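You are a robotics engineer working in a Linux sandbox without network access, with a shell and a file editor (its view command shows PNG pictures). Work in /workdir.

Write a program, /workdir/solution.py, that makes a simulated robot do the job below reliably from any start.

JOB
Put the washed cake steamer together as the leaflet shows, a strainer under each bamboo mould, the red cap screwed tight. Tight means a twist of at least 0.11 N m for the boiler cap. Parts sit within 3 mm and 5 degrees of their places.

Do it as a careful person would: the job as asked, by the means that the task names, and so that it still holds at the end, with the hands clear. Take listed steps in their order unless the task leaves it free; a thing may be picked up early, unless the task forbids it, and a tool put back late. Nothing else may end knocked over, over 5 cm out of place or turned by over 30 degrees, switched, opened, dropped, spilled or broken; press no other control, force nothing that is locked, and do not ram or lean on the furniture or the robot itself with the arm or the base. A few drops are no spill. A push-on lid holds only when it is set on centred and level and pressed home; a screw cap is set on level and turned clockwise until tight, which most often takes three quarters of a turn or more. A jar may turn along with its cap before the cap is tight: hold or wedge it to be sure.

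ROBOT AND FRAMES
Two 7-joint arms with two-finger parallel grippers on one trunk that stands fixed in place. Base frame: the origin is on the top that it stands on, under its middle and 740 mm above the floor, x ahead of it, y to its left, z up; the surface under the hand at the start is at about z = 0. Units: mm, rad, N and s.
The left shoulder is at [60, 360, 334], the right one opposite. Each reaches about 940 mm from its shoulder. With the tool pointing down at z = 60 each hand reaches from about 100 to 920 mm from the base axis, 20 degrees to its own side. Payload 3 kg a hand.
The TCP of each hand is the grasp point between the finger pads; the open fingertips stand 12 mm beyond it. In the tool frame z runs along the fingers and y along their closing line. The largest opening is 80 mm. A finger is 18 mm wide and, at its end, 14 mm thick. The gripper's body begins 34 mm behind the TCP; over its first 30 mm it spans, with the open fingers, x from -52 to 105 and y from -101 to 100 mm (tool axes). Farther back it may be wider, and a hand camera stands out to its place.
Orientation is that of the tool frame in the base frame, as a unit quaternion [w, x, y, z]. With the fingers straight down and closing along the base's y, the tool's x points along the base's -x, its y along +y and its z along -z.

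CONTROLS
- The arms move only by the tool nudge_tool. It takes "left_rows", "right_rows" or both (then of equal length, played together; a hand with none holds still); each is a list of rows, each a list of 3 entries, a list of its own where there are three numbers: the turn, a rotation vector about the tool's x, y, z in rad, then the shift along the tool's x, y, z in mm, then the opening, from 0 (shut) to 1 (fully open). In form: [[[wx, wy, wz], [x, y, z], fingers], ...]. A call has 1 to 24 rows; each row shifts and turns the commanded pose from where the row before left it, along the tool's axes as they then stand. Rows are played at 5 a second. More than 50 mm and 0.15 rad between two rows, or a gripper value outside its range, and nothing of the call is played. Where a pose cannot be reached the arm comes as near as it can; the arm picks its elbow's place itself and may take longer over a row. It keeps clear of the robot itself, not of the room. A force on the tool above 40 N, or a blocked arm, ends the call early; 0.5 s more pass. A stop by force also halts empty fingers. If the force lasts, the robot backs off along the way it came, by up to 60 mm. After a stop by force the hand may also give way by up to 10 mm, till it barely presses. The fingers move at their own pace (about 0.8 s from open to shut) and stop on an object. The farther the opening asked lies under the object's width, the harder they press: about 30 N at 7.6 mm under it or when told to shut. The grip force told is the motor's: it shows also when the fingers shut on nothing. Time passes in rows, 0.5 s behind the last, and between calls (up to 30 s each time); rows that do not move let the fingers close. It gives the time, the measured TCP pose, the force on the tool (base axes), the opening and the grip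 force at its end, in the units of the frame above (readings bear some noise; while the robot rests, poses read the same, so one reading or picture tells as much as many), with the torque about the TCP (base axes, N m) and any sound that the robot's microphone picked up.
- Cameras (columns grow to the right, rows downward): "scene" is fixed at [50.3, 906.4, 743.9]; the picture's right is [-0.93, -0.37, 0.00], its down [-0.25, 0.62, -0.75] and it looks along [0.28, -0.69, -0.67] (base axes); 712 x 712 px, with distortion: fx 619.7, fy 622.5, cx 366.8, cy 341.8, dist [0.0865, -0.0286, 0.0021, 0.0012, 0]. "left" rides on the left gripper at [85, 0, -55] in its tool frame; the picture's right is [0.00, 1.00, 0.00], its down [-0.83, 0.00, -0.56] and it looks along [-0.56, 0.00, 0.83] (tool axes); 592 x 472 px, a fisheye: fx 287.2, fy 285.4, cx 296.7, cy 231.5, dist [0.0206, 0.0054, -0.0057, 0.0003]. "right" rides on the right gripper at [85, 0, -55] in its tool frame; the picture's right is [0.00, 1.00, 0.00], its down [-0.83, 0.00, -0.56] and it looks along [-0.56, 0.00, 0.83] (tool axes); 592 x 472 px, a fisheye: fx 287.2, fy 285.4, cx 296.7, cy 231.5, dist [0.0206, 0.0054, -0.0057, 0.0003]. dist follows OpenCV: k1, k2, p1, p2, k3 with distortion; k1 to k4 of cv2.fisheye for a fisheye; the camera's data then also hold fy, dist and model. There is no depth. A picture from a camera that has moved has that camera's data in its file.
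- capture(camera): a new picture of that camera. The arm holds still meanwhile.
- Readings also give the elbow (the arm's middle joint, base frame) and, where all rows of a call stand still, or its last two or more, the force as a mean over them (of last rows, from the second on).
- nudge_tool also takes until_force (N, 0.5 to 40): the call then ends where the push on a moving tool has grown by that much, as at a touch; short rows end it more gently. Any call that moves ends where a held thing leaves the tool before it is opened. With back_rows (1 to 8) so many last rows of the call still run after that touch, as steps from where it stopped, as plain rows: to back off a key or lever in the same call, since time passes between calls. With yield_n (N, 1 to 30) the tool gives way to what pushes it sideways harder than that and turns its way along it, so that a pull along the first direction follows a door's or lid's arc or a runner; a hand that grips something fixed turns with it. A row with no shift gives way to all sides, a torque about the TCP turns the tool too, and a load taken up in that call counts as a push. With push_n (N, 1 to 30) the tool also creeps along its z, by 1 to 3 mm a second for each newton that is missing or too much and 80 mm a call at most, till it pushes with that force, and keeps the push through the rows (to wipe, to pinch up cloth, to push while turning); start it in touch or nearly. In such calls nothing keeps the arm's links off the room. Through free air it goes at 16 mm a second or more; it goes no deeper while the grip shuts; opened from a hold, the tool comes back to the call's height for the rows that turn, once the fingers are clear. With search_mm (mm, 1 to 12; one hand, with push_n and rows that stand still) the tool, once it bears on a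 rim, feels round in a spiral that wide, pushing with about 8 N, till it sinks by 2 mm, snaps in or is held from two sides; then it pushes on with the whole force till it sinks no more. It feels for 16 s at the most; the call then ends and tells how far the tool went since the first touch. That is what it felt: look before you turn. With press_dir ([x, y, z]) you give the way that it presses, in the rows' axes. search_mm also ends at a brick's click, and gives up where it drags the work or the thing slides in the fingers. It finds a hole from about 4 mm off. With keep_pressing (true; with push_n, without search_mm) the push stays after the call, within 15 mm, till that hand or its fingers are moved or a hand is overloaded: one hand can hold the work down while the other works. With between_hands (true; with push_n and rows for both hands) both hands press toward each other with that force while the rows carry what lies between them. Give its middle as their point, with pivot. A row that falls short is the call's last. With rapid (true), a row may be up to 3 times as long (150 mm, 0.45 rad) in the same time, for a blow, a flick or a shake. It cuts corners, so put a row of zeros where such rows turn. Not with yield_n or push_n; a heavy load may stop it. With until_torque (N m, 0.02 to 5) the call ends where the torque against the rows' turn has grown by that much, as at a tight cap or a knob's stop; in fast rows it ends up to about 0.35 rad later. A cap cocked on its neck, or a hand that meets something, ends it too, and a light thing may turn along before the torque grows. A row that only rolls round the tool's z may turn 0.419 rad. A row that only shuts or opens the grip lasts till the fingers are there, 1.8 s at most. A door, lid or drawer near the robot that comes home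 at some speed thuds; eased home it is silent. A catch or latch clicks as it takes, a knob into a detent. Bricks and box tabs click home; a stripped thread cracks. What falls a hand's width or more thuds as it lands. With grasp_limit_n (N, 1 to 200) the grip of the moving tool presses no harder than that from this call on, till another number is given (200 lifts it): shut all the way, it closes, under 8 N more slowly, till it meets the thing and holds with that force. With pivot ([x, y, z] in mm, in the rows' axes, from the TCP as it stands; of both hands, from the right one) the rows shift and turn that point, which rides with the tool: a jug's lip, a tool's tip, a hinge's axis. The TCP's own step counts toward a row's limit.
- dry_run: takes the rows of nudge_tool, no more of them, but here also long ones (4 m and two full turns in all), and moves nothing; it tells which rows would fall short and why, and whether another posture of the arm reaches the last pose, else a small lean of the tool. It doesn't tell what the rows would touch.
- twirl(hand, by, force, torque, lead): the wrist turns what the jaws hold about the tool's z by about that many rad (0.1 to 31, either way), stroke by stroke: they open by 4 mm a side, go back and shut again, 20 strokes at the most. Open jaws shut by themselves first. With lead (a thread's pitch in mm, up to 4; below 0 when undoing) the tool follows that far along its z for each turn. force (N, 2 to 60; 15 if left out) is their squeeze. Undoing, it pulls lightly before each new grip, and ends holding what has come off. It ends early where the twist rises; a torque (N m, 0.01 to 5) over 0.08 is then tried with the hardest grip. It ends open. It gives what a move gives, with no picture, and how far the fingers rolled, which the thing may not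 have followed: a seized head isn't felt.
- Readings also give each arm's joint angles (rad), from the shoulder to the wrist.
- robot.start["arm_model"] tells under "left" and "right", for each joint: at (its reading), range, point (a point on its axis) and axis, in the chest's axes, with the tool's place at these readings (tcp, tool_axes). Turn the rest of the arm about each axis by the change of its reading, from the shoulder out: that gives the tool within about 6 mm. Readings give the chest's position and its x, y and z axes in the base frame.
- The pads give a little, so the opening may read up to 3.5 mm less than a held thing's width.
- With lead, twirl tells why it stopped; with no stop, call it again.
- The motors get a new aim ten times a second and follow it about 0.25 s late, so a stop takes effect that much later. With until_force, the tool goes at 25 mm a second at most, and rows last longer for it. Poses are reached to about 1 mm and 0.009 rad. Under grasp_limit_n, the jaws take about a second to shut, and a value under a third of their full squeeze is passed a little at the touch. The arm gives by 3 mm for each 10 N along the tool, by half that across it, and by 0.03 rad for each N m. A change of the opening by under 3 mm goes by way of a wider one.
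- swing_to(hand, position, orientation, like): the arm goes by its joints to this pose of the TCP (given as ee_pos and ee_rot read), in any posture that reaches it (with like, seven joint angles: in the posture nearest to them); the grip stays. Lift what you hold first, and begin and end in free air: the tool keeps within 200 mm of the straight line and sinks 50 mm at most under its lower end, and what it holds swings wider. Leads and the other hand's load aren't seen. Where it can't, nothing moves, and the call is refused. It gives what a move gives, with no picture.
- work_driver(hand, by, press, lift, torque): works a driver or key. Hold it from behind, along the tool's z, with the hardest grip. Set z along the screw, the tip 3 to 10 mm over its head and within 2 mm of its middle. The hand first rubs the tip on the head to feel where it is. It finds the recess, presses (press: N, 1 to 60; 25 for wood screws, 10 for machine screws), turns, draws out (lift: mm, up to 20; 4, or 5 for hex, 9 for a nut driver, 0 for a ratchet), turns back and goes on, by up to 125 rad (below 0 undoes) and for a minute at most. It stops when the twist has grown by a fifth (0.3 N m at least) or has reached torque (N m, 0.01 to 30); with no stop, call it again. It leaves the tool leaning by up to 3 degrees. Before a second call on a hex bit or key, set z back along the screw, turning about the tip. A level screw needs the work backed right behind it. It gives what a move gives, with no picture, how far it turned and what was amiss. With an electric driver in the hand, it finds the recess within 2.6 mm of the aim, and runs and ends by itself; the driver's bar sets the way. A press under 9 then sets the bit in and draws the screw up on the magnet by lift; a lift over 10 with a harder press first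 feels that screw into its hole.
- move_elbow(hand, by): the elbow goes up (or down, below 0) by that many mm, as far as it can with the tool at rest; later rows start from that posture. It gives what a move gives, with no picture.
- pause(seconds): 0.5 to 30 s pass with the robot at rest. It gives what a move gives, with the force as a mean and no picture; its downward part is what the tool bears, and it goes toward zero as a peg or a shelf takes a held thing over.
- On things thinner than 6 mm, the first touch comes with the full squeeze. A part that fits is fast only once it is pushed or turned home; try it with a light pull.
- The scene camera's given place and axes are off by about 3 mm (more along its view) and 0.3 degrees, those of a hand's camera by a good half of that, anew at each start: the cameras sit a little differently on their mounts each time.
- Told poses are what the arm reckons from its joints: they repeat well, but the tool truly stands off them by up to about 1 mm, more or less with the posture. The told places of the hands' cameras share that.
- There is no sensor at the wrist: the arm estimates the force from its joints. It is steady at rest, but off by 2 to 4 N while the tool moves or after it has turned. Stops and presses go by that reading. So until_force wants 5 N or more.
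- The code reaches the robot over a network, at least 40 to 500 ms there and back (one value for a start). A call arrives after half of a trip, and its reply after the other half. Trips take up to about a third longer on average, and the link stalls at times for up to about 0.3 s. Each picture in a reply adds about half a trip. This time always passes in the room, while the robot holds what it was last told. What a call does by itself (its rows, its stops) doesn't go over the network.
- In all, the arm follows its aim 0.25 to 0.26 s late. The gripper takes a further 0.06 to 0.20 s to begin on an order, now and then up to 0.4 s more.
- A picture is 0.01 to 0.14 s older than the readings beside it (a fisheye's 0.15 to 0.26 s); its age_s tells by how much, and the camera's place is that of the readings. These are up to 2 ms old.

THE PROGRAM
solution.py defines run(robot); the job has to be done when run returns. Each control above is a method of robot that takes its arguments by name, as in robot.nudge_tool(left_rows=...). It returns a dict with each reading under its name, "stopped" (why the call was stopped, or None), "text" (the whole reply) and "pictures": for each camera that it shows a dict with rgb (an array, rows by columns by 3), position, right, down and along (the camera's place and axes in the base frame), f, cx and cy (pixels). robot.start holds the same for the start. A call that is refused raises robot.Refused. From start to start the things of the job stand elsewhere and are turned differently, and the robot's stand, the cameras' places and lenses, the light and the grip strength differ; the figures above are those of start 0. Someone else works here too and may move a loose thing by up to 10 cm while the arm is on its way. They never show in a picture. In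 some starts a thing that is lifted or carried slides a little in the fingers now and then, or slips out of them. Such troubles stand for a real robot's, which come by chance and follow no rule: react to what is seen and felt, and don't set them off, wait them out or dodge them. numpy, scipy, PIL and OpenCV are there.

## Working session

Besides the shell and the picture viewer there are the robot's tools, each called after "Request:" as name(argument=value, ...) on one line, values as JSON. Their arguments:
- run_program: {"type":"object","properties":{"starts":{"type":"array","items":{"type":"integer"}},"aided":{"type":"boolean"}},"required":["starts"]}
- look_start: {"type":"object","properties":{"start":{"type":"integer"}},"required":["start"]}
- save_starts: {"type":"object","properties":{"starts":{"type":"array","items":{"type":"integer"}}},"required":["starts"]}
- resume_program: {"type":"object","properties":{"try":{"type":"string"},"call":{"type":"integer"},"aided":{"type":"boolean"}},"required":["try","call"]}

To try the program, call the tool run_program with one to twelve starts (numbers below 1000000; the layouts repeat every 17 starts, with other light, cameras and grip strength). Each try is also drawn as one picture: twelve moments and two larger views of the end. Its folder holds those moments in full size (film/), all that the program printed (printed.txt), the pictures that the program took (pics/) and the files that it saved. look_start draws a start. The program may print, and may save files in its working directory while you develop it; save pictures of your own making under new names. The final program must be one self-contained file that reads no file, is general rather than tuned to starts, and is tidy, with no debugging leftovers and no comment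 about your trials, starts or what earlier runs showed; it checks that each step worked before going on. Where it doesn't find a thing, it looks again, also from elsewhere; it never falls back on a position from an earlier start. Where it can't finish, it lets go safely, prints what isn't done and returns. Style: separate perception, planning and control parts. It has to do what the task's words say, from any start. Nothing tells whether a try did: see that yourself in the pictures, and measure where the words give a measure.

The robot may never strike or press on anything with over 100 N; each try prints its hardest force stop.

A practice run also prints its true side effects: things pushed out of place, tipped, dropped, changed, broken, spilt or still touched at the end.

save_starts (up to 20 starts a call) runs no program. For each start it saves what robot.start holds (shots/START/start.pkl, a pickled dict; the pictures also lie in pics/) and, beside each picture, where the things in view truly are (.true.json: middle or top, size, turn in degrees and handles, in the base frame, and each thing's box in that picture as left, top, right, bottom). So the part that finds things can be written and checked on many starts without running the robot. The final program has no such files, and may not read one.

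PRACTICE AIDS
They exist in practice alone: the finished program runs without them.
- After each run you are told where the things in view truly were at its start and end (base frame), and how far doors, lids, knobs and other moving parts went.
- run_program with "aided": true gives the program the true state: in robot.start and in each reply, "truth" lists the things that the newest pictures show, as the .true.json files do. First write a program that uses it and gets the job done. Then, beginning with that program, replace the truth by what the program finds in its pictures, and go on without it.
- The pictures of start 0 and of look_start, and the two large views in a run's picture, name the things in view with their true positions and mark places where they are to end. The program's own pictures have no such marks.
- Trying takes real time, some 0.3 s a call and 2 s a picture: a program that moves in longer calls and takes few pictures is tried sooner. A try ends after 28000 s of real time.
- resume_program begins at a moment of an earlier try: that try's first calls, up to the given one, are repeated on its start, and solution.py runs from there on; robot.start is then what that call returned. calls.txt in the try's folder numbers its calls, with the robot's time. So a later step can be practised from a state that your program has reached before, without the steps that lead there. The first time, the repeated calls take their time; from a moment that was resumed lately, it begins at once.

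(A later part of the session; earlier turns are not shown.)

```bash
cd /workdir && cat src/20_arm.py src/25_plan.py
```

```text
# ======================================================================================
# Planning: the arms
# ======================================================================================

HAND_CAMERA = np.array([85.0, 0.0, -55.0])
FULL_OPENING = 80.0
FINGER_BALLS = 16


def hand_balls(width):
    """Balls (x, y, z, radius) that cover the gripper, in the tool frame; the fingers come last."""
    balls = [(x, y, -44, 10) for x in (-10.5, 10.5) for y in np.linspace(-91, 91, 14)]
    balls += [(0, y, -62, 22) for y in np.linspace(-80, 80, 9)]
    balls += [(0, y, -86, 31 - abs(y) / 10) for y in np.linspace(-78, 78, 7)]
    balls += [(0, y, -108, 16) for y in (-88, -60, 60, 88)]
    balls += [(-46, y, z, 7) for y in (-10, 10) for z in (-50, -59, -68, -77)] + [(-34, y, -51, 7) for y in (-10, 10)]
    balls += [(x, y, z, 8.5) for x, z in ((86, -64), (96, -57), (103, -67), (93, -74)) for y in (-6, 6)]
    balls += [(72, 0, -76, 7), (58, 0, -82, 7), (44, 0, -88, 7)]
    for side in (-1, 1):
        y = width / 2
        balls += [(x, side * (y + 7), z, 7) for x in (-2.5, 2.5) for z in (5, -2)]
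        balls += [(0, side * (y + out), z, 10.5) for out, z in ((10, -10), (14, -17), (17, -23), (17, -30))]
    return np.array(balls, float)


class Arm:
    """Kinematics and bulk of one arm. Joint angles are in the arm's own convention, see from_reading."""

    LINKS = ((0, 0, 0), (0, 0, -1), (0, 316, 1), (82.5, 0, 1), (-82.5, 384, -1), (0, 0, 1), (88, 0, 1))
    TOOL_LENGTH = 207.0
    CONVENTION = {"left": ((-1, 1, -1, -1, -1, -1, -1), -1), "right": ((1, 1, 1, -1, 1, -1, 1), 1)}
    # link, x, y, z, radius; link 0 is the fixed foot
    BALLS = np.array([
        (0, 0, 0, -310, 74), (0, 0, 0, -240, 62), (0, -50, 38, -300, 62), (0, -50, -38, -300, 62),
        (0, -105, 38, -295, 60), (0, -105, -38, -295, 60),
        (1, 0, 0, -190, 60), (1, 0, -10, -140, 60), (1, 0, -45, -80, 58), (1, 0, -70, 0, 58), (1, 0, -25, 0, 60),
        (2, 0, 0, 25, 60), (2, 0, 0, 70, 58), (2, 0, -80, 45, 58), (2, 0, -135, 10, 60), (2, 0, -185, 0, 60),
        (3, 0, 0, -100, 60), (3, 20, 15, -55, 56), (3, 82, 60, 0, 54), (3, 82, 20, 0, 54),
        (4, 0, 0, 20, 54), (4, 0, 0, 60, 54), (4, -55, 55, 25, 54), (4, -82, 100, 0, 58),
        (5, 0, 0, -225, 58), (5, 0, 35, -185, 48), (5, 0, 68, -140, 36), (5, 0, 82, -100, 34), (5, 0, 86, -60, 34),
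        (5, 0, 78, 0, 50), (5, 0, 35, 0, 50),
        (6, 0, 0, 5, 50), (6, 45, 5, 5, 48), (6, 88, 35, 0, 48), (6, 88, -10, 0, 48),
        (7, 0, 0, 75, 46), (7, 35, 35, 82, 28), (7, 52, 52, 84, 20)], float)

    def __init__(self, side, model, chest):
        sign, mirror = self.CONVENTION[side]
        self.side = side
        self.sign = np.array(sign, float)
        self.zero = np.array([0, 0, 0, 0, 0, np.pi, mirror * np.pi / 4])
        self.shoulder = np.array(model["point"][0], float) + chest
        self.tool = pose([0, 0, self.TOOL_LENGTH], turn_z(mirror * 0.75 * np.pi))
        self.low, self.high = np.sort(self.from_reading(np.array(model["range"]).T), axis=0)
        self.link, self.radii = self.BALLS[:, 0].astype(int), self.BALLS[:, 4]
        sideways = np.isin(self.link, (2, 4, 6))[:, None]
        self.centres = self.BALLS[:, 1:4] * np.where(sideways, [1, 1, mirror], [1, mirror, 1])

    def from_reading(self, angles):
        return self.sign * np.asarray(angles, float) + self.zero

    def to_reading(self, q):
        return (q - self.zero) * self.sign

    def step(self, index, angle):
        offset, length, twist = self.LINKS[index]
        c, s, flat = np.cos(angle), np.sin(angle), 1 - abs(twist)
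        T = np.zeros(np.shape(angle) + (4, 4))
        T[..., 0, 0], T[..., 0, 1], T[..., 0, 3] = c, -s, offset
        T[..., 1, 0], T[..., 1, 1], T[..., 1, 2], T[..., 1, 3] = s * flat, c * flat, -twist, -twist * length
        T[..., 2, 0], T[..., 2, 1], T[..., 2, 2], T[..., 2, 3] = s * twist, c * twist, flat, flat * length
        T[..., 3, 3] = 1
        return T

    def frames(self, q):
        """The foot, the seven links and the tool, for any array of postures."""
        q = np.asarray(q, float)
        chain = [np.broadcast_to(pose(self.shoulder), q.shape[:-1] + (4, 4))]
        for index in range(7):
            chain.append(chain[-1] @ self.step(index, q[..., index]))
        return np.stack(chain + [chain[-1] @ self.tool], axis=-3)

    def tool_pose(self, q):
        return self.frames(q)[..., 8, :, :]

    def ball_centres(self, frames):
        at = frames[..., self.link, :3, :]
        return np.einsum("...ij,...j->...i", at[..., :3], self.centres) + at[..., 3]

    def slack(self, q):
        """Angle from each posture to its nearest joint limit."""
        return np.minimum(q - self.low, self.high - q).min(-1)

    def postures(self, targets, samples):
        """All postures that reach each of some tool poses, with the last joint sampled: target numbers, postures."""
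        number = np.repeat(np.arange(len(targets)), samples)
        q7 = np.tile(np.linspace(self.low[6], self.high[6], samples), len(targets))
        wrist = targets[number] @ invert(self.tool) @ invert(self.step(6, q7))
        to_shoulder = np.einsum("nji,nj->ni", wrist[:, :3, :3], self.shoulder - wrist[:, :3, 3])
        offset, upper, lower = self.LINKS[3][0], self.LINKS[2][1], self.LINKS[4][1]
        a, b = np.hypot(offset, upper), np.hypot(offset, lower)
        with np.errstate(invalid="ignore"):
            inner = np.arccos((a * a + b * b - (to_shoulder ** 2).sum(1)) / (2 * a * b))
            q4 = inner + np.arctan2(upper, offset) + np.arctan2(lower, offset) - 2 * np.pi
            across = offset - offset * np.cos(q4) - upper * np.sin(q4)
            along = offset * np.sin(q4) - upper * np.cos(q4) - lower
            first = np.arcsin(to_shoulder[:, 2] / across)
        found = []
        for q5 in (first, wrap(np.pi - first)):
            q6 = np.arctan2(along, across * np.cos(q5)) - np.arctan2(to_shoulder[:, 1], to_shoulder[:, 0])
            q6 = wrap(q6 - 1.87) + 1.87
            R = (wrist @ invert(self.step(3, q4) @ self.step(4, q5) @ self.step(5, q6)))[:, :3, :3]
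            for flip in (1, -1):
                q1 = np.arctan2(flip * R[:, 1, 2], flip * R[:, 0, 2])
                q2 = flip * np.arccos(np.clip(R[:, 2, 2], -1, 1))
                q3 = np.arctan2(flip * R[:, 2, 1], -flip * R[:, 2, 0])
                found.append(np.stack([q1, q2, q3, q4, q5, q6, q7], 1))
        found = np.concatenate(found)
        valid = self.slack(np.nan_to_num(found, nan=np.inf)) > 0
        return np.tile(number, 4)[valid], found[valid]

    def track(self, q, targets):
        """Postures along a list of tool poses, with the least joint motion; and how far they fall short (mm)."""
        path, short = [], 0.0
        for target in targets:
            for _ in range(3):
                frames = self.frames(q)
                axes, points, tool = frames[..., 1:8, :3, 2], frames[..., 1:8, :3, 3], frames[..., 8, :, :]
                J = np.concatenate([np.cross(axes, tool[..., None, :3, 3] - points), 300 * axes], -1)
                spin = 0.5 * np.cross(tool[..., :3, :3], target[..., :3, :3], axis=-2).sum(-1)
                error = np.concatenate([target[..., :3, 3] - tool[..., :3, 3], 300 * spin], -1)
                gain = np.linalg.solve(np.swapaxes(J, -1, -2) @ J + 25 * np.eye(6), error[..., None])
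                q = np.clip(q + (J @ gain)[..., 0], self.low, self.high)
            short = np.maximum(short, np.linalg.norm(error, axis=-1))
            path.append(q)
        return np.stack(path, -2), short



# ======================================================================================
# Planning: free space and ways through it
# ======================================================================================

class Solid:
    """A box (half its length and width) or a cylinder (a radius) between two heights of a frame."""

    def __init__(self, frame, half, bottom, top, at=(0, 0)):
        self.rotation = frame[:3, :3]
        self.centre = carry(frame, [at[0], at[1], (bottom + top) / 2])[0]
        self.round = np.ndim(half) == 0
        self.half = np.append(half, (top - bottom) / 2)
        self.extent = np.abs(self.rotation) @ np.append(np.ones(2) * half, self.half[-1])

    def distance(self, points):
        p = np.abs((points - self.centre) @ self.rotation)
        beyond = (np.stack([np.hypot(p[:, 0], p[:, 1]), p[:, 2]], 1) if self.round else p) - self.half
        return np.linalg.norm(np.maximum(beyond, 0), axis=1) + np.minimum(beyond.max(1), 0)


def solids_of(thing):
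    if thing.kind is not PLATE:
        return [Solid(thing.pose, thing.kind.radius, 0, thing.kind.height)]
    return ([Solid(thing.pose, PLATE_HALF, 0, PLATE_FACE), Solid(thing.pose, PLATE.radius, 0, PLATE.height)]
            + [Solid(thing.pose, NOZZLE_RADIUS, 0, nozzle[2], nozzle) for nozzle in NOZZLES])


def mast_solids(camera):
    """The stand between the arms. Its pole leans back, and toward the fixed camera where it carries that."""
    foot = np.array([0.0, 0.0, 107.0])
    tips = [np.array([-170.0, 0.0, 900.0])]
    if np.hypot(*camera[:2]) < 350:
        tips.append(camera - [130, 0, 150])
    solids = [Solid(pose(), 49, 0, 68), Solid(pose(), 32, 68, 88), Solid(pose(), (97, 25), 87, 108, (-24, 0)),
              Solid(pose(camera), 70, -70, 70)]
    for tip in tips:
        pole = pose(foot, aligned(tip - foot))
        solids += [Solid(pole, 22, 0, 150), Solid(pole, 40, 150, 400), Solid(pole, 65, 400, 1000)]
    return solids


def solids_in(scene, without=None):
    """Everything that the arms must not touch. Till the table has been surveyed, all that could stand on it."""
    solids = mast_solids(scene.fixed_camera)
    solids += [Solid(wall, (500, 2000), -1000, 2000, (500, 0)) for wall in scene.walls]
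    if scene.boiler is None or scene.leaflet is None:
        return solids + [Solid(pose(), (330, 900), 0, 125, (470, 0)), Solid(pose(), (130, 900), 0, 275, (700, 0))]
    solids += [Solid(scene.boiler, BOILER_HALF, 0, BOILER_RIM), Solid(scene.boiler, NECK_RADIUS, 0, NECK[2], NECK),
               Solid(scene.leaflet @ pose(rotation=turn([0, LEAFLET_LEAN, 0])), (60, LEAFLET_HALF_WIDTH + 5),
                     0, LEAFLET_LENGTH + 5, (57, 0))]
    for tray, side in itertools.product(scene.trays, (-1, 1)):
        solids += [Solid(tray, (3, TRAY_HALF[1]), 0, TRAY_RIM, (side * (TRAY_HALF[0] - 3), 0)),
                   Solid(tray, (TRAY_HALF[0], 3), 0, TRAY_RIM, (0, side * (TRAY_HALF[1] - 3)))]
    return solids + [solid for thing in scene.things if thing is not without for solid in solids_of(thing)]


def load_balls(kind, grasp):
    """Balls that cover a held thing, in the tool frame; grasp is the tool's pose in the thing's frame."""
    if kind is PLATE:
        centres, radius = list(itertools.product(np.linspace(-88, 88, 7), np.linspace(-69, 69, 6), [12])), 19
    else:
        count = int(np.ceil(kind.height / 25))
        centres, radius = [(0, 0, (k + 0.5) * kind.height / count) for k in range(count)], kind.radius + 2
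    return np.column_stack([carry(invert(grasp), centres), np.full(len(centres), radius)])


def bulk(arm, q):
    """Balls that cover a whole arm, in the base frame."""
    frames = arm.frames(q)
    hand = np.array([(0, -62, -62, 56), (0, 62, -62, 56), (0, 0, -62, 58), (85, 0, -68, 35), (0, -35, -5, 35),
                     (0, 35, -5, 35)], float)
    return np.vstack([np.column_stack([arm.ball_centres(frames), arm.radii]),
                      np.column_stack([carry(frames[8], hand[:, :3]), hand[:, 3]])])


@dataclass(frozen=True)
class Margins:
    arm: float       # what the links, the gripper's body and the fingers or the load keep from things
    body: float
    finger: float
    floor: float     # the height that they all keep
    robot: float     # what they keep from the robot beyond what its own control demands


TRAVEL = Margins(18, 20, 18, 85, 11)
HOVER = Margins(16, 14, 12, 0, 0)
WORK = Margins(14, 4.5, 2, -20, 0)
SEATING = Margins(14, 4.5, -15, -20, 0)     # over a seat the fingers are free by design, and close to its face


class Space:
    """The room that one arm has, with its fingers at some width and perhaps a load, among solids and the other arm.

    A room of zero means that the margins are just kept. The load also stays out of the solids in no_load_in.
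    """

    AMPLE = 25.0
    OWN_GAP, OTHER_GAP, FOOT_RADIUS, FOOT_HEIGHT = 21.0, 36.0, 104.0, 165.0    # the control halts an arm at these

    def __init__(self, arm, solids, other, width, margins, load=None, no_load_in=()):
        self.arm, self.solids, self.other, self.margins, self.no_load_in = arm, solids, other, margins, no_load_in
        self.feet = [Solid(pose(arm.shoulder * [1, side, 0]), self.FOOT_RADIUS, 0, self.FOOT_HEIGHT) for side in (1, -1)]
        hand = hand_balls(width)
        self.tool_balls = hand if load is None else np.vstack([hand, load])
        self.body, self.hand, self.load = slice(len(hand) - FINGER_BALLS), slice(len(hand)), slice(len(hand), None)
        self.tool_reach = self.tool_balls[:, 3] + margins.finger
        self.tool_reach[self.body] += margins.body - margins.finger

    def room_among(self, centres, reach, solids):
        """Least free distance between each set of balls and some solids."""
        points, reaches = centres.reshape(-1, 3), np.tile(reach, len(centres))
        room = np.full(len(points), self.AMPLE)
        watch = reach.max() + self.AMPLE
        low, high = points.min(0) - watch, points.max(0) + watch
        for solid in solids:
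            if (solid.centre + solid.extent > low).all() and (solid.centre - solid.extent < high).all():
                near = np.flatnonzero(np.abs(points[:, 2] - solid.centre[2]) < solid.extent[2] + watch)
                near = near[(np.abs(points[near, :2] - solid.centre[:2]) < solid.extent[:2] + watch).all(1)]
                room[near] = np.minimum(room[near], solid.distance(points[near]) - reaches[near])
        return room.reshape(len(centres), -1).min(1)

    def room_from_other_arm(self, centres, radii):
        points, reach = centres.reshape(-1, 3), radii + self.OTHER_GAP + self.margins.robot
        watch = self.other[:, 3:] + reach.max() + self.AMPLE
        near = self.other[((self.other[:, :3] + watch > points.min(0)) & (self.other[:, :3] - watch < points.max(0))).all(1)]
        if not len(near):
            return self.AMPLE
        return ((cdist(points, near[:, :3]) - near[:, 3]).min(1).reshape(len(centres), -1) - reach).min(1)

    def room_of_tool(self, poses):
        centres, radii = carry(poses, self.tool_balls[:, :3]), self.tool_balls[:, 3]
        room = np.minimum(self.room_among(centres, self.tool_reach, self.solids), self.room_from_other_arm(centres, radii))
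        room = np.minimum(room, self.room_among(centres[:, self.hand], radii[self.hand] + self.margins.robot, self.feet))
        room = np.minimum(room, (centres[:, self.body, 2] - self.tool_reach[self.body]).min(1) - TRAY_FLOOR)
< truncated lines 272-346 >
        fresh = np.clip(levelled(np.clip(fresh, arm.low, arm.high)), arm.low + 0.1, arm.high - 0.1)
        nodes = np.vstack([anchors, fresh[free(fresh)][:40 if spread else 0]])
        cost = effort(nodes[:, None], nodes[None]) + 0.3
        cost[2:][arm.slack(nodes[2:]) < 0.03] = np.inf
        known = {}
        for _ in range(200):
            length, before = dijkstra(cost, indices=0, return_predecessors=True)
            if not np.isfinite(length[1]):
                break
            route = [1]
            while route[0] != 0:
                route.insert(0, before[route[0]])
            for i, j in zip(route, route[1:]):
                if (i, j) not in known:
                    line = joint_line(nodes[i], nodes[j])
                    known[i, j] = free(line[2::6]).all() and free(line).all()
                if not known[i, j]:
                    cost[i, j] = cost[j, i] = np.inf
                    break
            else:
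                return [q for i, j in zip(route, route[1:]) for q in swings_along(arm, nodes[i], nodes[j])]
    return None


# ======================================================================================
# Planning: grasps
# ======================================================================================

FINGER_GAP = 6.5
JOINT_SLACK = 0.07
YAWS = np.radians(np.arange(0, 360, 7.5))


def opening_for(kind):
    return 2 * (kind.radius + (2 if kind is PLATE else 1) * FINGER_GAP)


def awkwardness(arm, q):
    """A cost for postures near joint limits, with a low or flung-out elbow or a twisted shoulder."""
    return (0.12 / np.maximum(arm.slack(q), 0.02) + 0.15 * np.abs(q[..., 2]) + 0.1 * np.abs(q[..., 4])
            + 0.6 * np.maximum(np.abs(q[..., 1]) - 0.9, 0) + 0.5 * np.maximum(np.abs(q[..., 0]) - 1.7, 0))


def tightness(room):
    return 10 / (np.maximum(room, 0) + 2.5)


@dataclass
class Approach:
    """A way to work: swing to the posture at the first pose, go across to the second and straight down to the third."""
    side: str
    posture: np.ndarray
    poses: np.ndarray
    cost: float
    choice: int


def first_free(space, poses, directions, distances):
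    """Each pose shifted along its direction by the least of the distances that frees the tool; nan if none does."""
    freed = np.full_like(poses, np.nan)
    for distance in distances:
        waiting = np.flatnonzero(np.isnan(freed[:, 0, 0]) & np.isfinite(poses[:, 0, 0]))
        if len(waiting):
            tried = shifted(poses, distance * directions)[waiting]
            free = space.room_of_tool(tried) > 1
            freed[waiting[free]] = tried[free]
    return freed


def away_from_posts(arm, poses):
    """The level shifts that bring tool poses to an easy distance from the stand and the arms' feet."""
    posts, easy = np.array([arm.shoulder, arm.shoulder * [1, -1, 1], np.zeros(3)]), np.array([235.0, 235.0, 170.0])
    outward = (poses[:, None, :3, 3] - posts) * [1, 1, 0]
    return (unit(outward) * np.maximum(easy - np.linalg.norm(outward, axis=2), 0)[..., None]).sum(1)


def ways_in(hover, travel, targets, aside, seating):
    """The three poses of the approaches to tool poses, and the numbers of the targets that they belong to.

    Beside a post the last leg may slant, in the plane between the fingers. The first pose lies away from the posts,
    and by aside away from the camera's side.
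    """
    ahead = unit(np.cross(targets[:, :3, 1], -UP) * [1, 1, 0])
    outward = (away_from_posts(hover.arm, targets) * ahead).sum(1)
    slanting = np.flatnonzero((np.abs(outward) > 35) & (not seating))
    slants = UP + np.sign(outward[slanting, None]) * ahead[slanting]
    for rise in (10, 22, 36) if len(slanting) else ():
        slants[hover.room_of_tool(shifted(targets[slanting], rise * np.nan_to_num(slants))) < -10] = np.nan
    slanting, slants = slanting[np.isfinite(slants[:, 0])], slants[np.isfinite(slants[:, 0])]
    number = np.append(np.arange(len(targets)), slanting)
    above = first_free(hover, targets[number], np.vstack([np.tile(UP, (len(targets), 1)), slants]),
                       (60 if seating else 45) + np.array([0, 20, 45, 70, 100, 140]))
    first = shifted(above, away_from_posts(hover.arm, above) - aside * ahead[number])
    first = first_free(travel, first, UP, (0, 20, 40, 60, 85, 120))
    found = np.isfinite(first[:, 0, 0])
    return np.stack([first, above, targets[number]], 1)[found], number[found]


def approaches(work, hover, travel, targets, aside=0.0):
    """The best approaches to each of some tool poses."""
    arm = work.arm
    tool_room = work.room_of_tool(targets) if len(targets) else np.zeros(0)
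    choice = np.flatnonzero(tool_room > 0)
    corners, number = ways_in(hover, travel, targets[choice], aside, work.margins is SEATING)
    choice = choice[number]
    if not len(choice):
        return []
    number, q = arm.postures(corners[:, 2], 48)
    number, q = number[arm.slack(q) > JOINT_SLACK], q[arm.slack(q) > JOINT_SLACK]
    if not len(q):
        return []
    room = np.minimum(tool_room[choice[number]], work.room_of_arm(arm.frames(q)))
    order = np.argsort(awkwardness(arm, q) + tightness(room))
    order = order[room[order] > 0]
    if not len(order):
        return []
    best = np.concatenate([order[number[order] == index][:16:3] for index in np.unique(number)])
    choice, corners, q, room = choice[number[best]], corners[number[best]], q[best], room[best]
    steps = [corners[:, k] + share * (corners[:, k - 1] - corners[:, k]) for k in (2, 1) for share in (0.25, 0.5, 0.75, 1)]
    path, short = arm.track(q, steps)
    room = np.minimum(room, work.room(path[:, :4].reshape(-1, 7)).reshape(len(q), -1).min(1))
    path = np.concatenate([q[:, None], path], 1)
    bustle = np.abs(np.diff(path, axis=1)).sum(1).max(1)
    good = np.flatnonzero((room > 0) & (short < 1) & (arm.slack(path).min(1) > JOINT_SLACK) & (bustle < 1.5))
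    for space, index in ((travel, 8), (hover, 7), (hover, 6), (hover, 5)):
        good = good[space.room(path[good, index]) > 0] if len(good) else good
    slant = np.linalg.norm(unit(corners[:, 1, :3, 3] - corners[:, 2, :3, 3])[:, :2], axis=1)
    cost = tightness(room) + awkwardness(arm, path).max(1) + bustle + 0.4 * slant
    return [Approach(arm.side, path[k, -1], corners[k], cost[k], choice[k]) for k in good]


def grasps_for(kind):
    """Tool poses in an upright thing's frame, with a cost: leaning, off-centre and shallow grips are second best."""
    if kind is PLATE:
        styles = itertools.product((0, 10, -10, 20, 30), [0], [0])
    else:
        styles = itertools.product((0, 8, -8, 16, -16, -23, -29, 24, 32, 39, 46, 51), (0, -5, 5), (0, 4))
    grasps = [(pose([ahead, 0, kind.grip + higher], downward(0, np.radians(pitch))),
               max(0.035 * pitch, -0.05 * pitch) + 0.14 * abs(ahead) + 0.15 * higher) for pitch, ahead, higher in styles]
    return sorted(grasps, key=lambda grasp: grasp[1])


def spun(frame, grasp, angles):
    """The grasp on a thing at that frame, turned about the thing's axis by each of the angles."""
    spins = np.tile(np.eye(4), (len(angles), 1, 1))
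    spins[:, :3, :3] = turn(np.outer(angles, UP))
    return frame @ spins @ grasp


class Planner:
    """Chooses arms, grasps and ways in the scene as it is known."""

    def __init__(self, scene, arms):
        self.scene, self.arms = scene, arms
        self.rng = np.random.default_rng(0)
        self.rest = {side: self.resting_posture(arm) for side, arm in arms.items()}

    @staticmethod
    def resting_posture(arm):
        """Upright over the arm's own foot, where it is least in the other one's way."""
        _, postures = arm.postures(pose(arm.shoulder + [320, 0, 266], downward(0, 0.5))[None], 200)
        return postures[np.argmin(np.abs(postures[:, [0, 2]]).sum(1))]

    def space(self, side, width, margins, thing=None, grasp=None, other_posture=None):
        """The space of one arm beside the other at rest. A thing with a grasp is carried; one without is worked on."""
        other = self.arms[OTHER[side]]
        other_bulk = bulk(other, self.rest[other.side] if other_posture is None else other_posture)
        load = None if grasp is None else load_balls(thing.kind, grasp)
        no_load_in = []
        if load is not None and thing.kind is CAP:
            no_load_in = [Solid(self.scene.boiler, (95, BOILER_HALF[1] - 5), 0, 2000, (-45, 0))]
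        return Space(self.arms[side], solids_in(self.scene, thing), other_bulk, width, margins, load, no_load_in)

    def spaces(self, side, margins, thing, grasp):
        """The spaces for the three legs of an approach to where a thing is gripped or set down."""
        width = opening_for(thing.kind)
        return (self.space(side, width, margins, thing), self.space(side, width, HOVER, thing, grasp),
                self.space(side, width, TRAVEL, thing, grasp))

    def places(self, side, thing, grasp, seat, spins):
        """Approaches that bring a thing, held by that grasp, to its seat at any of the spins."""
        aside = 0 if thing.kind is PLATE else 25 + 45 * max(grasp[2, 0], 0)
        return approaches(*self.spaces(side, SEATING, thing, grasp), spun(seat, grasp, spins), aside)

    def pick(self, thing, seat, postures, avoid=()):
        """The best approach to grip a thing such that the same arm can then set it on the seat; None if none."""
        width, best, best_cost = opening_for(thing.kind), None, np.inf
        work = {side: self.space(side, width, WORK, thing) for side in self.arms}
        least_rest = 0.9
        for (grasp, style_cost), side in itertools.product(grasps_for(thing.kind), self.arms):
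            if style_cost + tightness(Space.AMPLE) + least_rest > best_cost:
                break
            targets = spun(thing.pose, grasp, YAWS)
            room = work[side].room_of_tool(targets)
            worth = np.flatnonzero((room > 0) & (style_cost + tightness(room) + least_rest < best_cost))
            picks = len(worth) and approaches(*self.spaces(side, WORK, thing, grasp), targets[worth]) or []
            picks = [way for way in picks if style_cost + way.cost < best_cost
                     and not any(side == s and effort(way.posture, q) < 0.4 for s, q in avoid)]
            places = picks and self.places(side, thing, grasp, seat, YAWS if thing.kind is PLATE else YAWS[::2])
            if not places:
                continue
            starts, ends = (np.array([way.posture for way in ways]) for ways in (picks, places))
            onward = 0.2 * effort(starts[:, None], ends[None]) + 0.4 * np.array([way.cost for way in places])
            if thing.kind is PLATE:
                mismatch = YAWS[[worth[way.choice] for way in picks], None] - YAWS[[way.choice for way in places]]
                onward[np.abs(wrap(mismatch, np.pi)) > 0.01] = np.inf
            cost = style_cost + np.array([way.cost for way in picks]) + 0.12 * effort(starts, postures[side])
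            cost += onward.min(1) - 0.4
            if cost.min() < best_cost:
                best, best_cost = picks[cost.argmin()], cost.min()
        return best

    def place(self, side, thing, grasp, seat, posture):
        """Approaches that set a held thing on its seat, the best first."""
        ways = self.places(side, thing, grasp, seat, np.array([0, np.pi]) if thing.kind is PLATE else YAWS)
        return sorted(ways, key=lambda way: way.cost + 0.3 * effort(way.posture, posture))

    def hindrance(self, thing, seat, postures):
        """A loose neighbour without which the thing could be gripped, or None."""
        everything = self.scene.things
        distance = {other: np.linalg.norm(other.pose[:2, 3] - thing.pose[:2, 3]) for other in everything
                    if other is not thing and not other.fitted and other.kind is not PLATE}
        try:
            for other in sorted(distance, key=distance.get)[:3]:
                self.scene.things = [each for each in everything if each is not other]
                if distance[other] < 250 and self.pick(thing, seat, postures):
                    return other
        finally:
            self.scene.things = everything
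        return None

    def free_spot(self, thing, away_from=None):
        """Where a small thing can stand with room all round, in easy reach."""
        x, y = np.meshgrid(np.arange(250, 480, 10.0), np.arange(-520, 521, 10.0))
        points = np.column_stack([x.ravel(), y.ravel(), np.full(x.size, 10.0)])
        room = np.full(len(points), 110.0)
        for solid in solids_in(self.scene, thing):
            room = np.minimum(room, solid.distance(points) * (2.2 if solid.half[-1] < TRAY_RIM else 1))
        if away_from is not None:
            room = np.minimum(room, 0.5 * np.linalg.norm(points[:, :2] - away_from.pose[:2, 3], axis=1))
        on_tray = np.array([self.scene.ground(point) for point in points]) > 0
        worth = room + 30 * on_tray - 0.15 * np.abs(points[:, 0] - 390) - 0.05 * np.abs(points[:, 1] - thing.pose[1, 3])
        spot = points[worth.argmax()]
        return pose([spot[0], spot[1], self.scene.ground(spot)])

    def screwing(self, cap, postures):
        """The best approach to the cap from straight above."""
        grasp = pose([0, 0, CAP.grip], downward(0))
        targets = spun(pose(cap.pose[:3, 3]), grasp, YAWS)
        ways = [way for side in self.arms for way in approaches(*self.spaces(side, SEATING, cap, grasp), targets)]
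        return min(ways, default=None, key=lambda way: way.cost + 0.3 * effort(way.posture, postures[way.side]))

    def lookouts(self, point, height, postures, sides=("left", "right"), yaws=YAWS[::4]):
        """Arms and postures that hold a camera over a point, looking down; the best first."""
        found = []
        for side in sides:
            arm, space = self.arms[side], self.space(side, 80, TRAVEL)
            tools = np.array([pose(np.append(point[:2], height), downward(yaw, pitch)) @ pose(-HAND_CAMERA)
                              for yaw in yaws for pitch in (0.6, 0.3)])
            number, q = arm.postures(tools, 48)
            if len(q):
                room = space.room(q)
                cost = (awkwardness(arm, q) + tightness(room) + 0.3 * effort(q, postures[side]) + 0.7 * (number % 2)
                        + np.where((room > 0) & (arm.slack(q) > 0.08), 0, np.inf))
                found += [(cost[k], side, q[k]) for k in np.argsort(cost)[:20:5] if np.isfinite(cost[k])]
        return [(side, q) for _, side, q in sorted(found, key=lambda entry: entry[0])]

    def can_follow(self, side, posture, poses, width, thing, margins=WORK):
        """Whether the arm gets straight through these poses with nearly all of its margins left."""
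        arm = self.arms[side]
        corners = [arm.tool_pose(posture), *poses]
        path, short = arm.track(posture, [step for a, b in zip(corners, corners[1:]) for step in between(a, b, 5)])
        return short < 1.5 and self.space(side, width, margins, thing).room(path).min() > -1.5
```

```bash
cd /workdir && cat src/30_control.py dev/aided.py dev/log.py build.py
```

```text
# ======================================================================================
# Control: one arm
# ======================================================================================

class Trouble(Exception):
    """A step did not work out; the job goes on from what is seen next."""


class Hand:
    """Moves one arm and keeps its latest readings."""

    def __init__(self, robot, side):
        self.robot, self.side = robot, side
        self.arm = Arm(side, robot.start["arm_model"][side], np.array(robot.start["chest position"]))
        self.load, self.grasp = None, None      # what it holds, and the tool's pose in that thing's frame
        self.way_out = []                       # the poses that lead back to free air, the last one first
        self.read(robot.start)
        self.aim, self.opening = self.pose, self.width

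    def read(self, reply):
        w, x, y, z = reply[self.side + "_ee_rot"]
        self.pose = pose(reply[self.side + "_ee_pos"], Rotation.from_quat([x, y, z, w]).as_matrix())
        self.posture = self.arm.from_reading(reply[self.side + "_joint angles"])
        self.width = reply[self.side + "_width"]
        self.stopped = reply["stopped"]

    def check_hold(self):
        if self.load is not None and self.width < 2 * self.load.kind.radius - 8:
            raise Trouble(f"the {self.load.kind.name} has left the fingers")

    def rows_through(self, poses):
        changes = (invert(a) @ b for a, b in zip([self.aim, *poses], poses))
        return [[Rotation.from_matrix(change[:3, :3]).as_rotvec().tolist(), change[:3, 3].tolist(),
                 self.opening / FULL_OPENING] for change in changes]

    def nudge(self, rows, **options):
        self.read(self.robot.nudge_tool(**{self.side + "_rows": rows}, **options))

    def reaches(self, corners):
        """Asks the robot whether the arm gets straight through these poses."""
        poses = [step for a, b in zip([self.aim, *corners], corners) for step in between(a, b, 4)]
        return "fall short" not in self.robot.dry_run(**{self.side + "_rows": self.rows_through(poses)})["text"]

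    def move(self, target, step=15.0, until_force=None):
        """Straight to a pose. With until_force it tells whether it touched something on the way."""
        distance, angle = separation(self.aim, target)
        start, way = self.aim[:3, 3], unit(target[:3, 3] - self.aim[:3, 3])
        poses = between(self.aim, target, int(max(distance / step, angle / 0.08)) + 1)
        for first in range(0, len(poses), 24):
            self.nudge(self.rows_through(poses[first:first + 24]), **({"until_force": until_force} if until_force else {}))
            self.aim = poses[first:first + 24][-1]
            touched = bool(until_force and self.stopped and "as was asked" in self.stopped)
            short = not touched and (self.stopped or separation(self.pose, self.aim)[0] > 3)
            if touched:
                self.aim = pose(start + way * ((self.pose[:3, 3] - start) @ way), self.aim[:3, :3])
            elif short:
                self.aim = self.pose
            self.check_hold()
            if short:
                raise Trouble(f"the {self.side} arm fell short: {self.stopped or 'out of reach'}")
            if touched:
                return True
        return False

    def enter(self, target, step=15.0):
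        """Moves among the things, and notes the way back."""
        self.way_out.append(self.aim)
        self.move(target, step)

    def back_out(self, step=15.0):
        while self.way_out:
            self.move(self.way_out.pop(), step)

    def feel_in(self):
        """Feels for the seat under the held thing, and pushes it home."""
        self.nudge(self.rows_through([self.aim] * 3), push_n=10, search_mm=4, press_dir=(-self.pose[2, :3]).tolist())
        self.aim = self.pose
        self.check_hold()

    def swing(self, posture):
        target = self.arm.tool_pose(posture)
        x, y, z, w = Rotation.from_matrix(target[:3, :3]).as_quat()
        reply = self.robot.swing_to(hand=self.side, position=target[:3, 3].tolist(), orientation=[w, x, y, z],
                                    like=self.arm.to_reading(posture).tolist())
        self.read(reply)
        self.aim = self.pose if self.stopped else target
        self.check_hold()
        if self.stopped:
            raise Trouble(f"the {self.side} arm was stopped: {self.stopped}")

    def set_fingers(self, opening):
        self.load = None
        if abs(opening - self.opening) > 3:
            self.opening = opening
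            self.nudge([[[0, 0, 0], [0, 0, 0], opening / FULL_OPENING]])

    def grip(self, thing):
        self.set_fingers(0.0)
        if abs(self.width - 2 * thing.kind.radius + 1) > 3:
            raise Trouble(f"the fingers shut to {self.width:.0f} mm, which is no {thing.kind.name}")
        self.load, self.grasp = thing, invert(thing.pose) @ self.pose

    def twirl(self, angle, torque):
        """Screws what stands between the fingers. Gives how far they rolled and whether the twist stopped them."""
        self.load = None
        reply = self.robot.twirl(hand=self.side, by=angle, force=25, torque=torque, lead=THREAD_PITCH)
        self.read(reply)
        self.aim, self.opening = self.pose, self.width
        return reply["fingers rolled"], "rose to the torque" in reply["text"]

    def capture(self):
        return self.robot.capture(camera=self.side)["pictures"][self.side]


# ======================================================================================
# Control: the job
# ======================================================================================

@dataclass(eq=False)
class Step:
    kind: Kind
    nozzle: int = None
    thing: Thing = None


class Job:
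    def __init__(self, robot):
        self.robot = robot
        self.hands = {side: Hand(robot, side) for side in OTHER}
        self.scene = Scene(fixed_camera=np.array(robot.start["pictures"]["scene"]["position"], float))
        self.sight = Sight(self.scene)
        self.planner = Planner(self.scene, {side: hand.arm for side, hand in self.hands.items()})
        self.steps = [Step(CAP), Step(PLATE)] + [Step(kind, n) for kind in (STRAINER, MOULD) for n in range(4)]
        self.cap_tight = False
        self.unreached = []         # arms and postures that did not work for a grip

    # ---- getting about

    @property
    def postures(self):
        return {side: hand.posture for side, hand in self.hands.items()}

    def travel(self, hand, goal):
        """Swings an arm to a posture through free air. False if there is no way."""
        hand.back_out()
        margins = TRAVEL
        for _ in range(5):
            if effort(hand.posture, goal) < 0.1 and separation(hand.pose, hand.arm.tool_pose(goal))[0] < 4:
                return True
            load, grasp = (hand.load, hand.grasp) if hand.load else (None, None)
            space = self.planner.space(hand.side, hand.width, margins, load, grasp, self.hands[OTHER[hand.side]].posture)
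            way = find_way(space, hand.posture, goal, self.planner.rng, grasp[2, :3] if load else None,
                           0.35 if load and load.kind is PLATE else 0.7)
            if way is None:
                return False
            try:
                for posture in way:
                    hand.swing(posture)
                    if effort(hand.posture, posture) > 0.12:
                        break
                else:
                    return True
            except self.robot.Refused:
                margins = replace(margins, robot=margins.robot + 20)
        return False

    def rest(self, hand):
        if not self.travel(hand, self.planner.rest[hand.side]):
            raise Trouble(f"the {hand.side} arm finds no way to rest")

    def go(self, side, posture):
        """Brings one arm to a posture, with the other one at rest."""
        self.rest(self.hands[OTHER[side]])
        return self.travel(self.hands[side], posture)

    # ---- looking

    def look(self, hand):
        view = self.sight.view(hand.capture(), hand.side, hand.width)
        self.sight.take_in(view, hand.load)
        return view

    def look_over(self, point, height, **choices):
        for side, posture in self.planner.lookouts(point, height, self.postures, **choices)[:4]:
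            if self.go(side, posture):
                return self.look(self.hands[side])
        return None

    def survey(self):
        views = [self.sight.view(picture, name if name in OTHER else None, FULL_OPENING)
                 for name, picture in self.robot.start["pictures"].items()]
        right = self.hands["right"]
        reach = bulk(right.arm, right.posture)
        self.scene.walls = [pose([0, (reach[:, 1] - reach[:, 3]).min() - 25, 0], turn_z(-np.pi / 2)), pose([790, 0, 0])]
        for hand in self.hands.values():
            hand.move(shifted(hand.pose, 70 * UP))
        for side, y in (("left", -30), ("left", 220), ("left", 470), ("right", -280)):
            views.append(self.look_over([320, y], 370, sides=[side], yaws=[0]))
        self.sight.survey([view for view in views if view])
        wall = self.scene.walls[0][1, 3]
        if wall < -600:
            self.look_over([320, wall + 210], 370, sides=["right"], yaws=[0])

    # ---- picking and placing

    def seat(self, step):
        if step.nozzle is None:
            return self.scene.boiler @ pose(CAP_SEAT if step.kind is CAP else PLATE_SEAT)
        return self.steps[1].thing.pose @ pose(np.append(NOZZLES[step.nozzle, :2], NOZZLE_FOOT))

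    def take(self, thing, seat):
        """Grips a thing and lifts it; gives the hand that holds it, or None if there is no way to grip it."""
        for _ in range(7):
            way = self.planner.pick(thing, seat, self.postures, self.unreached)
            if way is None:
                return None
            hand, width, planned = self.hands[way.side], opening_for(thing.kind), thing.pose[:3, 3].copy()
            hand.back_out()
            hand.set_fingers(width)
            if not self.go(way.side, way.posture):
                self.unreached.append((way.side, way.posture))
                continue
            self.expect(self.look(hand), thing)
            _, above, down = shifted(way.poses, thing.pose[:3, 3] - planned)
            if np.linalg.norm(thing.pose[:3, 3] - planned) > 15 or not self.planner.can_follow(
                    way.side, hand.posture, [above, down], width, thing):
                continue
            if not hand.reaches([above, down]):
                self.unreached.append((way.side, way.posture))
                continue
            rise, planned = above[:3, 3] - down[:3, 3], thing.pose[:3, 3].copy()
            hand.enter(above)
            hand.enter(shifted(down, rise * min((thing.kind.height - thing.kind.grip + 24) / rise[2], 1)))
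            self.expect(self.look(hand), thing)
            if np.linalg.norm(thing.pose[:3, 3] - planned) > 4:
                continue
            if hand.move(shifted(down, thing.pose[:3, 3] - planned), 4, until_force=10):
                self.unreached.append((way.side, way.posture))
                raise Trouble(f"the hand met something on its way down to the {thing.kind.name}")
            hand.grip(thing)
            hand.back_out(10)
            return hand
        raise Trouble(f"the hand does not get to the {thing.kind.name}")

    def expect(self, view, thing):
        if not self.sight.locate(view, thing):
            raise Trouble(f"the {thing.kind.name} is no longer where it was")

    def check_load(self, hand):
        """Looks how the held thing sits in the fingers."""
        view = self.look(hand)
        hand.grasp = self.sight.grasp(view, hand.load, hand.grasp, hand.pose)
        return view

    def put(self, hand, seat_now, step=None):
        thing, overlap = hand.load, hand.load.kind.overlap if step else 0
        self.check_load(hand)
        for way in self.planner.place(hand.side, thing, hand.grasp, seat_now(), hand.posture)[:12:3]:
            spin = invert(seat_now()) @ way.poses[2] @ invert(hand.grasp)
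            if self.go(hand.side, way.posture):
                break
        else:
            raise Trouble(f"no way to bring the {thing.kind.name} to its place")
        self.sight.locate_seat(self.check_load(hand), step, self.steps)
        seat = seat_now() @ spin
        hand.enter(shifted(seat @ hand.grasp, (way.poses[1, 2, 3] - way.poses[2, 2, 3]) * UP))
        hand.enter(shifted(seat @ hand.grasp, (overlap + 10) * UP), 10)
        self.check_load(hand)
        hand.move(shifted(seat @ hand.grasp, (overlap + 5) * UP))
        hand.move(shifted(seat @ hand.grasp, -5 * UP), 2.5, until_force=6)
        high = (hand.pose @ invert(hand.grasp))[2, 3] - seat[2, 3]
        print("touch at", high)
        if high > 3.5:
            self.look(hand)
            hand.feel_in()
            print("felt in to", (hand.pose @ invert(hand.grasp))[:3, 3] - seat[:3, 3])
        self.look(hand)
        hand.set_fingers(opening_for(thing.kind))
        hand.move(shifted(hand.aim, (hand.way_out.pop()[2, 3] - hand.aim[2, 3]) * UP))
        hand.back_out()
        thing.pose = seat
        self.expect(self.look(hand), thing)
        if step:
            thing.fitted, step.thing = True, thing

    def screw(self, cap):
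        way = self.planner.screwing(cap, self.postures)
        hand = self.hands[way.side]
        hand.set_fingers(opening_for(CAP))
        self.go(way.side, way.posture)
        planned = cap.pose[:3, 3].copy()
        self.expect(self.look(hand), cap)
        _, above, down = shifted(way.poses, cap.pose[:3, 3] - planned)
        hand.enter(above)
        hand.enter(down, 8)
        for _ in range(9):
            rolled, tight = hand.twirl(6.0, 0.22)
            print("twirl", rolled, tight, hand.pose[:3, 3], hand.posture.round(2))
            if tight and rolled < 0.15:
                break
        self.look(hand)
        hand.move(shifted(hand.pose, 70 * UP))
        hand.way_out = []
        self.sight.locate(self.look(hand), cap)
        self.cap_tight = True

    def do(self, step):
        things = sorted(self.scene.loose(step.kind), key=lambda thing: -thing.pose[0, 3])
        if not things:
            raise Trouble(f"no {step.kind.name} is seen")
        if step.kind is PLATE:
            self.sight.locate_boiler([self.look_over(self.scene.boiler[:3, 3], 300, yaws=[yaw]) for yaw in (0, np.pi / 2)])
        for thing in things:
            hand = self.take(thing, self.seat(step))
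            if hand:
                self.put(hand, lambda: self.seat(step), step)
                if step.kind is CAP:
                    self.screw(thing)
                return
        for thing in things:
            other = self.planner.hindrance(thing, self.seat(step), self.postures)
            spot = other and self.planner.free_spot(other, thing)
            hand = other and self.take(other, spot)
            if hand:
                return self.put(hand, lambda: spot)
        self.unreached = []
        raise Trouble(f"no way to grip the {step.kind.name}")

    def run(self):
        self.survey()
        troubles = 0
        while troubles < 7:
            step = next((step for step in self.steps if step.thing is None), None)
            if step is None:
                break
            try:
                self.do(step)
            except Trouble as trouble:
                print("TROUBLE", trouble)
                troubles += 1
                self.recover()
        for yaw in (0, np.pi / 2):
            self.look_over(self.scene.boiler[:3, 3], 360, yaws=[yaw])
        for hand in self.hands.values():
            self.rest(hand)

    def recover(self):
        for hand in self.hands.values():
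            if hand.way_out or hand.load:
                if hand.width < 10:
                    hand.load = None
                self.look(hand)
                if hand.way_out:
                    hand.set_fingers(max(hand.width + 12, 50))
                    hand.back_out()
                    self.look(hand)
        self.robot.capture(camera="scene")
        for y in (-300, 0, 300):
            self.look_over([320, self.scene.boiler[1, 3] + y], 370, yaws=[0])


def run(robot):
    Job(robot).run()


# ---------------------------------------------------------------- aided stand-in for perception
KINDS = {"boiler cap": CAP, "nozzle plate": PLATE, "steam strainer": STRAINER, "bamboo mould": MOULD}
def true_pose(t, kind):
    return pose([t["centre"][0], t["centre"][1], t["centre"][2] - kind.height / 2 if t["tilt"] else t["foot_top_z"][0]], turn_z(np.radians(t["yaw"])))
class Sight:
    def __init__(self, scene): self.scene, self.pending = scene, []
    def view(self, picture, side, width):
        v = View(picture, side, width); v.truth = picture["truth"]; return v
    def survey(self, views):
        sc = self.scene
        for v in views:
            for t in v.truth:
                c, y = t["centre"], np.radians(t["yaw"])
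                if "steamer boiler" in t["name"]: sc.boiler = pose([c[0], c[1], 0], turn_z(y))
                elif "leaflet" in t["name"]: sc.leaflet = pose([c[0], c[1], 0], turn_z(y + np.pi / 2)) @ pose([-96.5, 0, 0])
                elif "tray" in t["name"] and not any(abs(T[1, 3] - c[1]) < 50 for T in sc.trays): sc.trays.append(pose([c[0], c[1], 0], turn_z(y + np.pi / 2)))
        sc.walls = [pose([0, sc.boiler[1, 3] - 560, 0], turn_z(-np.pi / 2)), pose([790, 0, 0])]
        for v in views: self.take_in(v, None)
        print("trays", [T[:2, 3] for T in sc.trays], "things", [(t.kind.name, t.pose[:3, 3]) for t in sc.things])
    def take_in(self, view, load):
        for t in view.truth:
            if "steamer boiler" in t["name"] and self.scene.boiler is not None:
                B = pose([t["centre"][0], t["centre"][1], 0], turn_z(np.radians(t["yaw"])))
                if np.abs(B - self.scene.boiler).max() > 0.01: print("    BOILER now", t["centre"], t["yaw"])
                self.scene.boiler = B
            kind = KINDS.get(t["name"])
            if kind is None: continue
            P = true_pose(t, kind)
            if load is not None and load.kind is kind and np.linalg.norm(P[:3, 3] + kind.grip * UP - view.position) < 125:
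                print("    held", t["centre"], t["yaw"], t["tilt"], t["foot_top_z"]); continue
            same = [x for x in self.scene.things if x.kind is kind and x is not load]
            near = min(same, key=lambda x: np.linalg.norm(x.pose[:3, 3] - P[:3, 3]), default=None)
            total = len([x for x in self.scene.things if x.kind is kind])
            if near is not None and np.linalg.norm(near.pose[:3, 3] - P[:3, 3]) < 25: near.pose = P
            elif total < (1 if kind in (CAP, PLATE) else 4): self.scene.things.append(Thing(kind, P))
            else:
                seen = [true_pose(u, kind)[:3, 3] for u in view.truth if u["name"] == t["name"]]
                gone = [x for x in same if not x.fitted and all(np.linalg.norm(x.pose[:3, 3] - s) > 25 for s in seen)]
                if gone:
                    x = min(gone, key=lambda x: np.linalg.norm(x.pose[:3, 3] - P[:3, 3]))
                    print("    MOVED", kind.name, x.pose[:3, 3], "->", t["centre"], t["tilt"]); x.pose = P
            if t["tilt"] > 2: print("    TILT", t)
    def locate(self, view, thing):
        for t in view.truth:
            if KINDS.get(t["name"]) is thing.kind and np.linalg.norm(true_pose(t, thing.kind)[:3, 3] - thing.pose[:3, 3]) < 25:
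                print("    at", t["name"], t["centre"], t["yaw"], t["tilt"], t["foot_top_z"]); return True
        return False
    def grasp(self, view, thing, grasp, tool):
        guess = tool @ invert(grasp)
        for t in view.truth:
            if KINDS.get(t["name"]) is thing.kind:
                P = true_pose(t, thing.kind)
                if np.linalg.norm(P[:3, 3] - guess[:3, 3]) < 30:
                    d = tool[:3, :3].T @ (P[:3, 3] - guess[:3, 3]); print("    in hand off by", d, "tilt", t["tilt"])
                    if thing.kind is PLATE: return invert(P) @ tool
                    if np.linalg.norm(d) > 2: return invert(shifted(guess, P[:3, 3] - guess[:3, 3])) @ tool
        return grasp
    def locate_seat(self, view, step, steps): pass
    def locate_boiler(self, views): pass


# ---------------------------------------------------------------- development only
import pickle, time, traceback, sys, builtins
LOG = []
def _brief(reply, side):
    if side + "_ee_pos" not in reply: return reply["text"][:200] if "pictures" not in reply or not reply["pictures"] else ""
    extra = [l for l in reply["text"].split("\n") if not l.startswith(("chest", "left_", "right_", "time", "right joints", "left joints"))]
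    return "%s w%.1f F%s %s" % (reply[side + "_ee_pos"], reply[side + "_width"], reply[side + "_wrist_force"], " | ".join(extra)[:330])
class Spy:
    def __init__(self, robot):
        self._r, self.start, self.Refused, self.n = robot, robot.start, robot.Refused, 0
        self._keep("start", {}, robot.start)
    def _keep(self, name, kw, reply):
        r = dict(reply); tag = [f.name for f in traceback.extract_stack()[:-2] if f.filename == __file__][-6:]
        r["pictures"] = {c: dict(p, rgb=cv2.imencode(".png", p["rgb"])[1]) for c, p in reply.get("pictures", {}).items()}
        LOG.append((self.n, name, kw, r, tag))
    def __getattr__(self, name):
        def call(**kw):
            side = kw.get("hand") or kw.get("camera") or ("left" if "left_rows" in kw else "right")
            try: reply = getattr(self._r, name)(**kw)
            except self.Refused as e:
                print("  #- %s REFUSED %s %s" % (name, e, kw)); raise
            self.n += 1
            self._keep(name, kw, reply)
            if "truth" in reply:
                Spy.truth = reply["truth"]
                for p in reply.get("pictures", {}).values(): p["truth"] = reply["truth"]
            note = ""
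            if name == "swing_to": note = "dq%.3f" % np.abs(np.array(reply[side + "_joint angles"]) - kw["like"]).max()
            if name == "nudge_tool": note = "%d rows %s" % (len(kw[side + "_rows"]), {k: v for k, v in kw.items() if "rows" not in k} or "")
            print("  #%d t%.0f %s %s %s %s %s" % (self.n, reply.get("time", 0), "/".join(LOG[-1][4][-4:-2]), name[:5], side[0], note, _brief(reply, side)))
            return reply
        return call
_run = run
def run(robot):
    np.set_printoptions(precision=2, suppress=True, linewidth=200)
    for p in robot.start["pictures"].values(): p["truth"] = robot.start.get("truth")
    try: _run(Spy(robot))
    except Exception: traceback.print_exc(file=sys.stdout)
    finally: pickle.dump(LOG, open("log.pkl", "wb"))
import sys,glob,os
def source(extra=()):
    return ''.join(open(f).read() for f in sorted(glob.glob('/workdir/src/[0-9]*.py'))+list(extra))
def load(extra=()):
    import types
    m=types.ModuleType('sol'); sys.modules['sol']=m
    open('/tmp/sol_dev.py','w').write(source(extra))
    exec(compile(source(extra),'/tmp/sol_dev.py','exec'),m.__dict__); return m
if __name__=='__main__':
    open('/workdir/solution.py','w').write(source(['/workdir/dev/'+e+'.py' for e in sys.argv[1:]]))
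```

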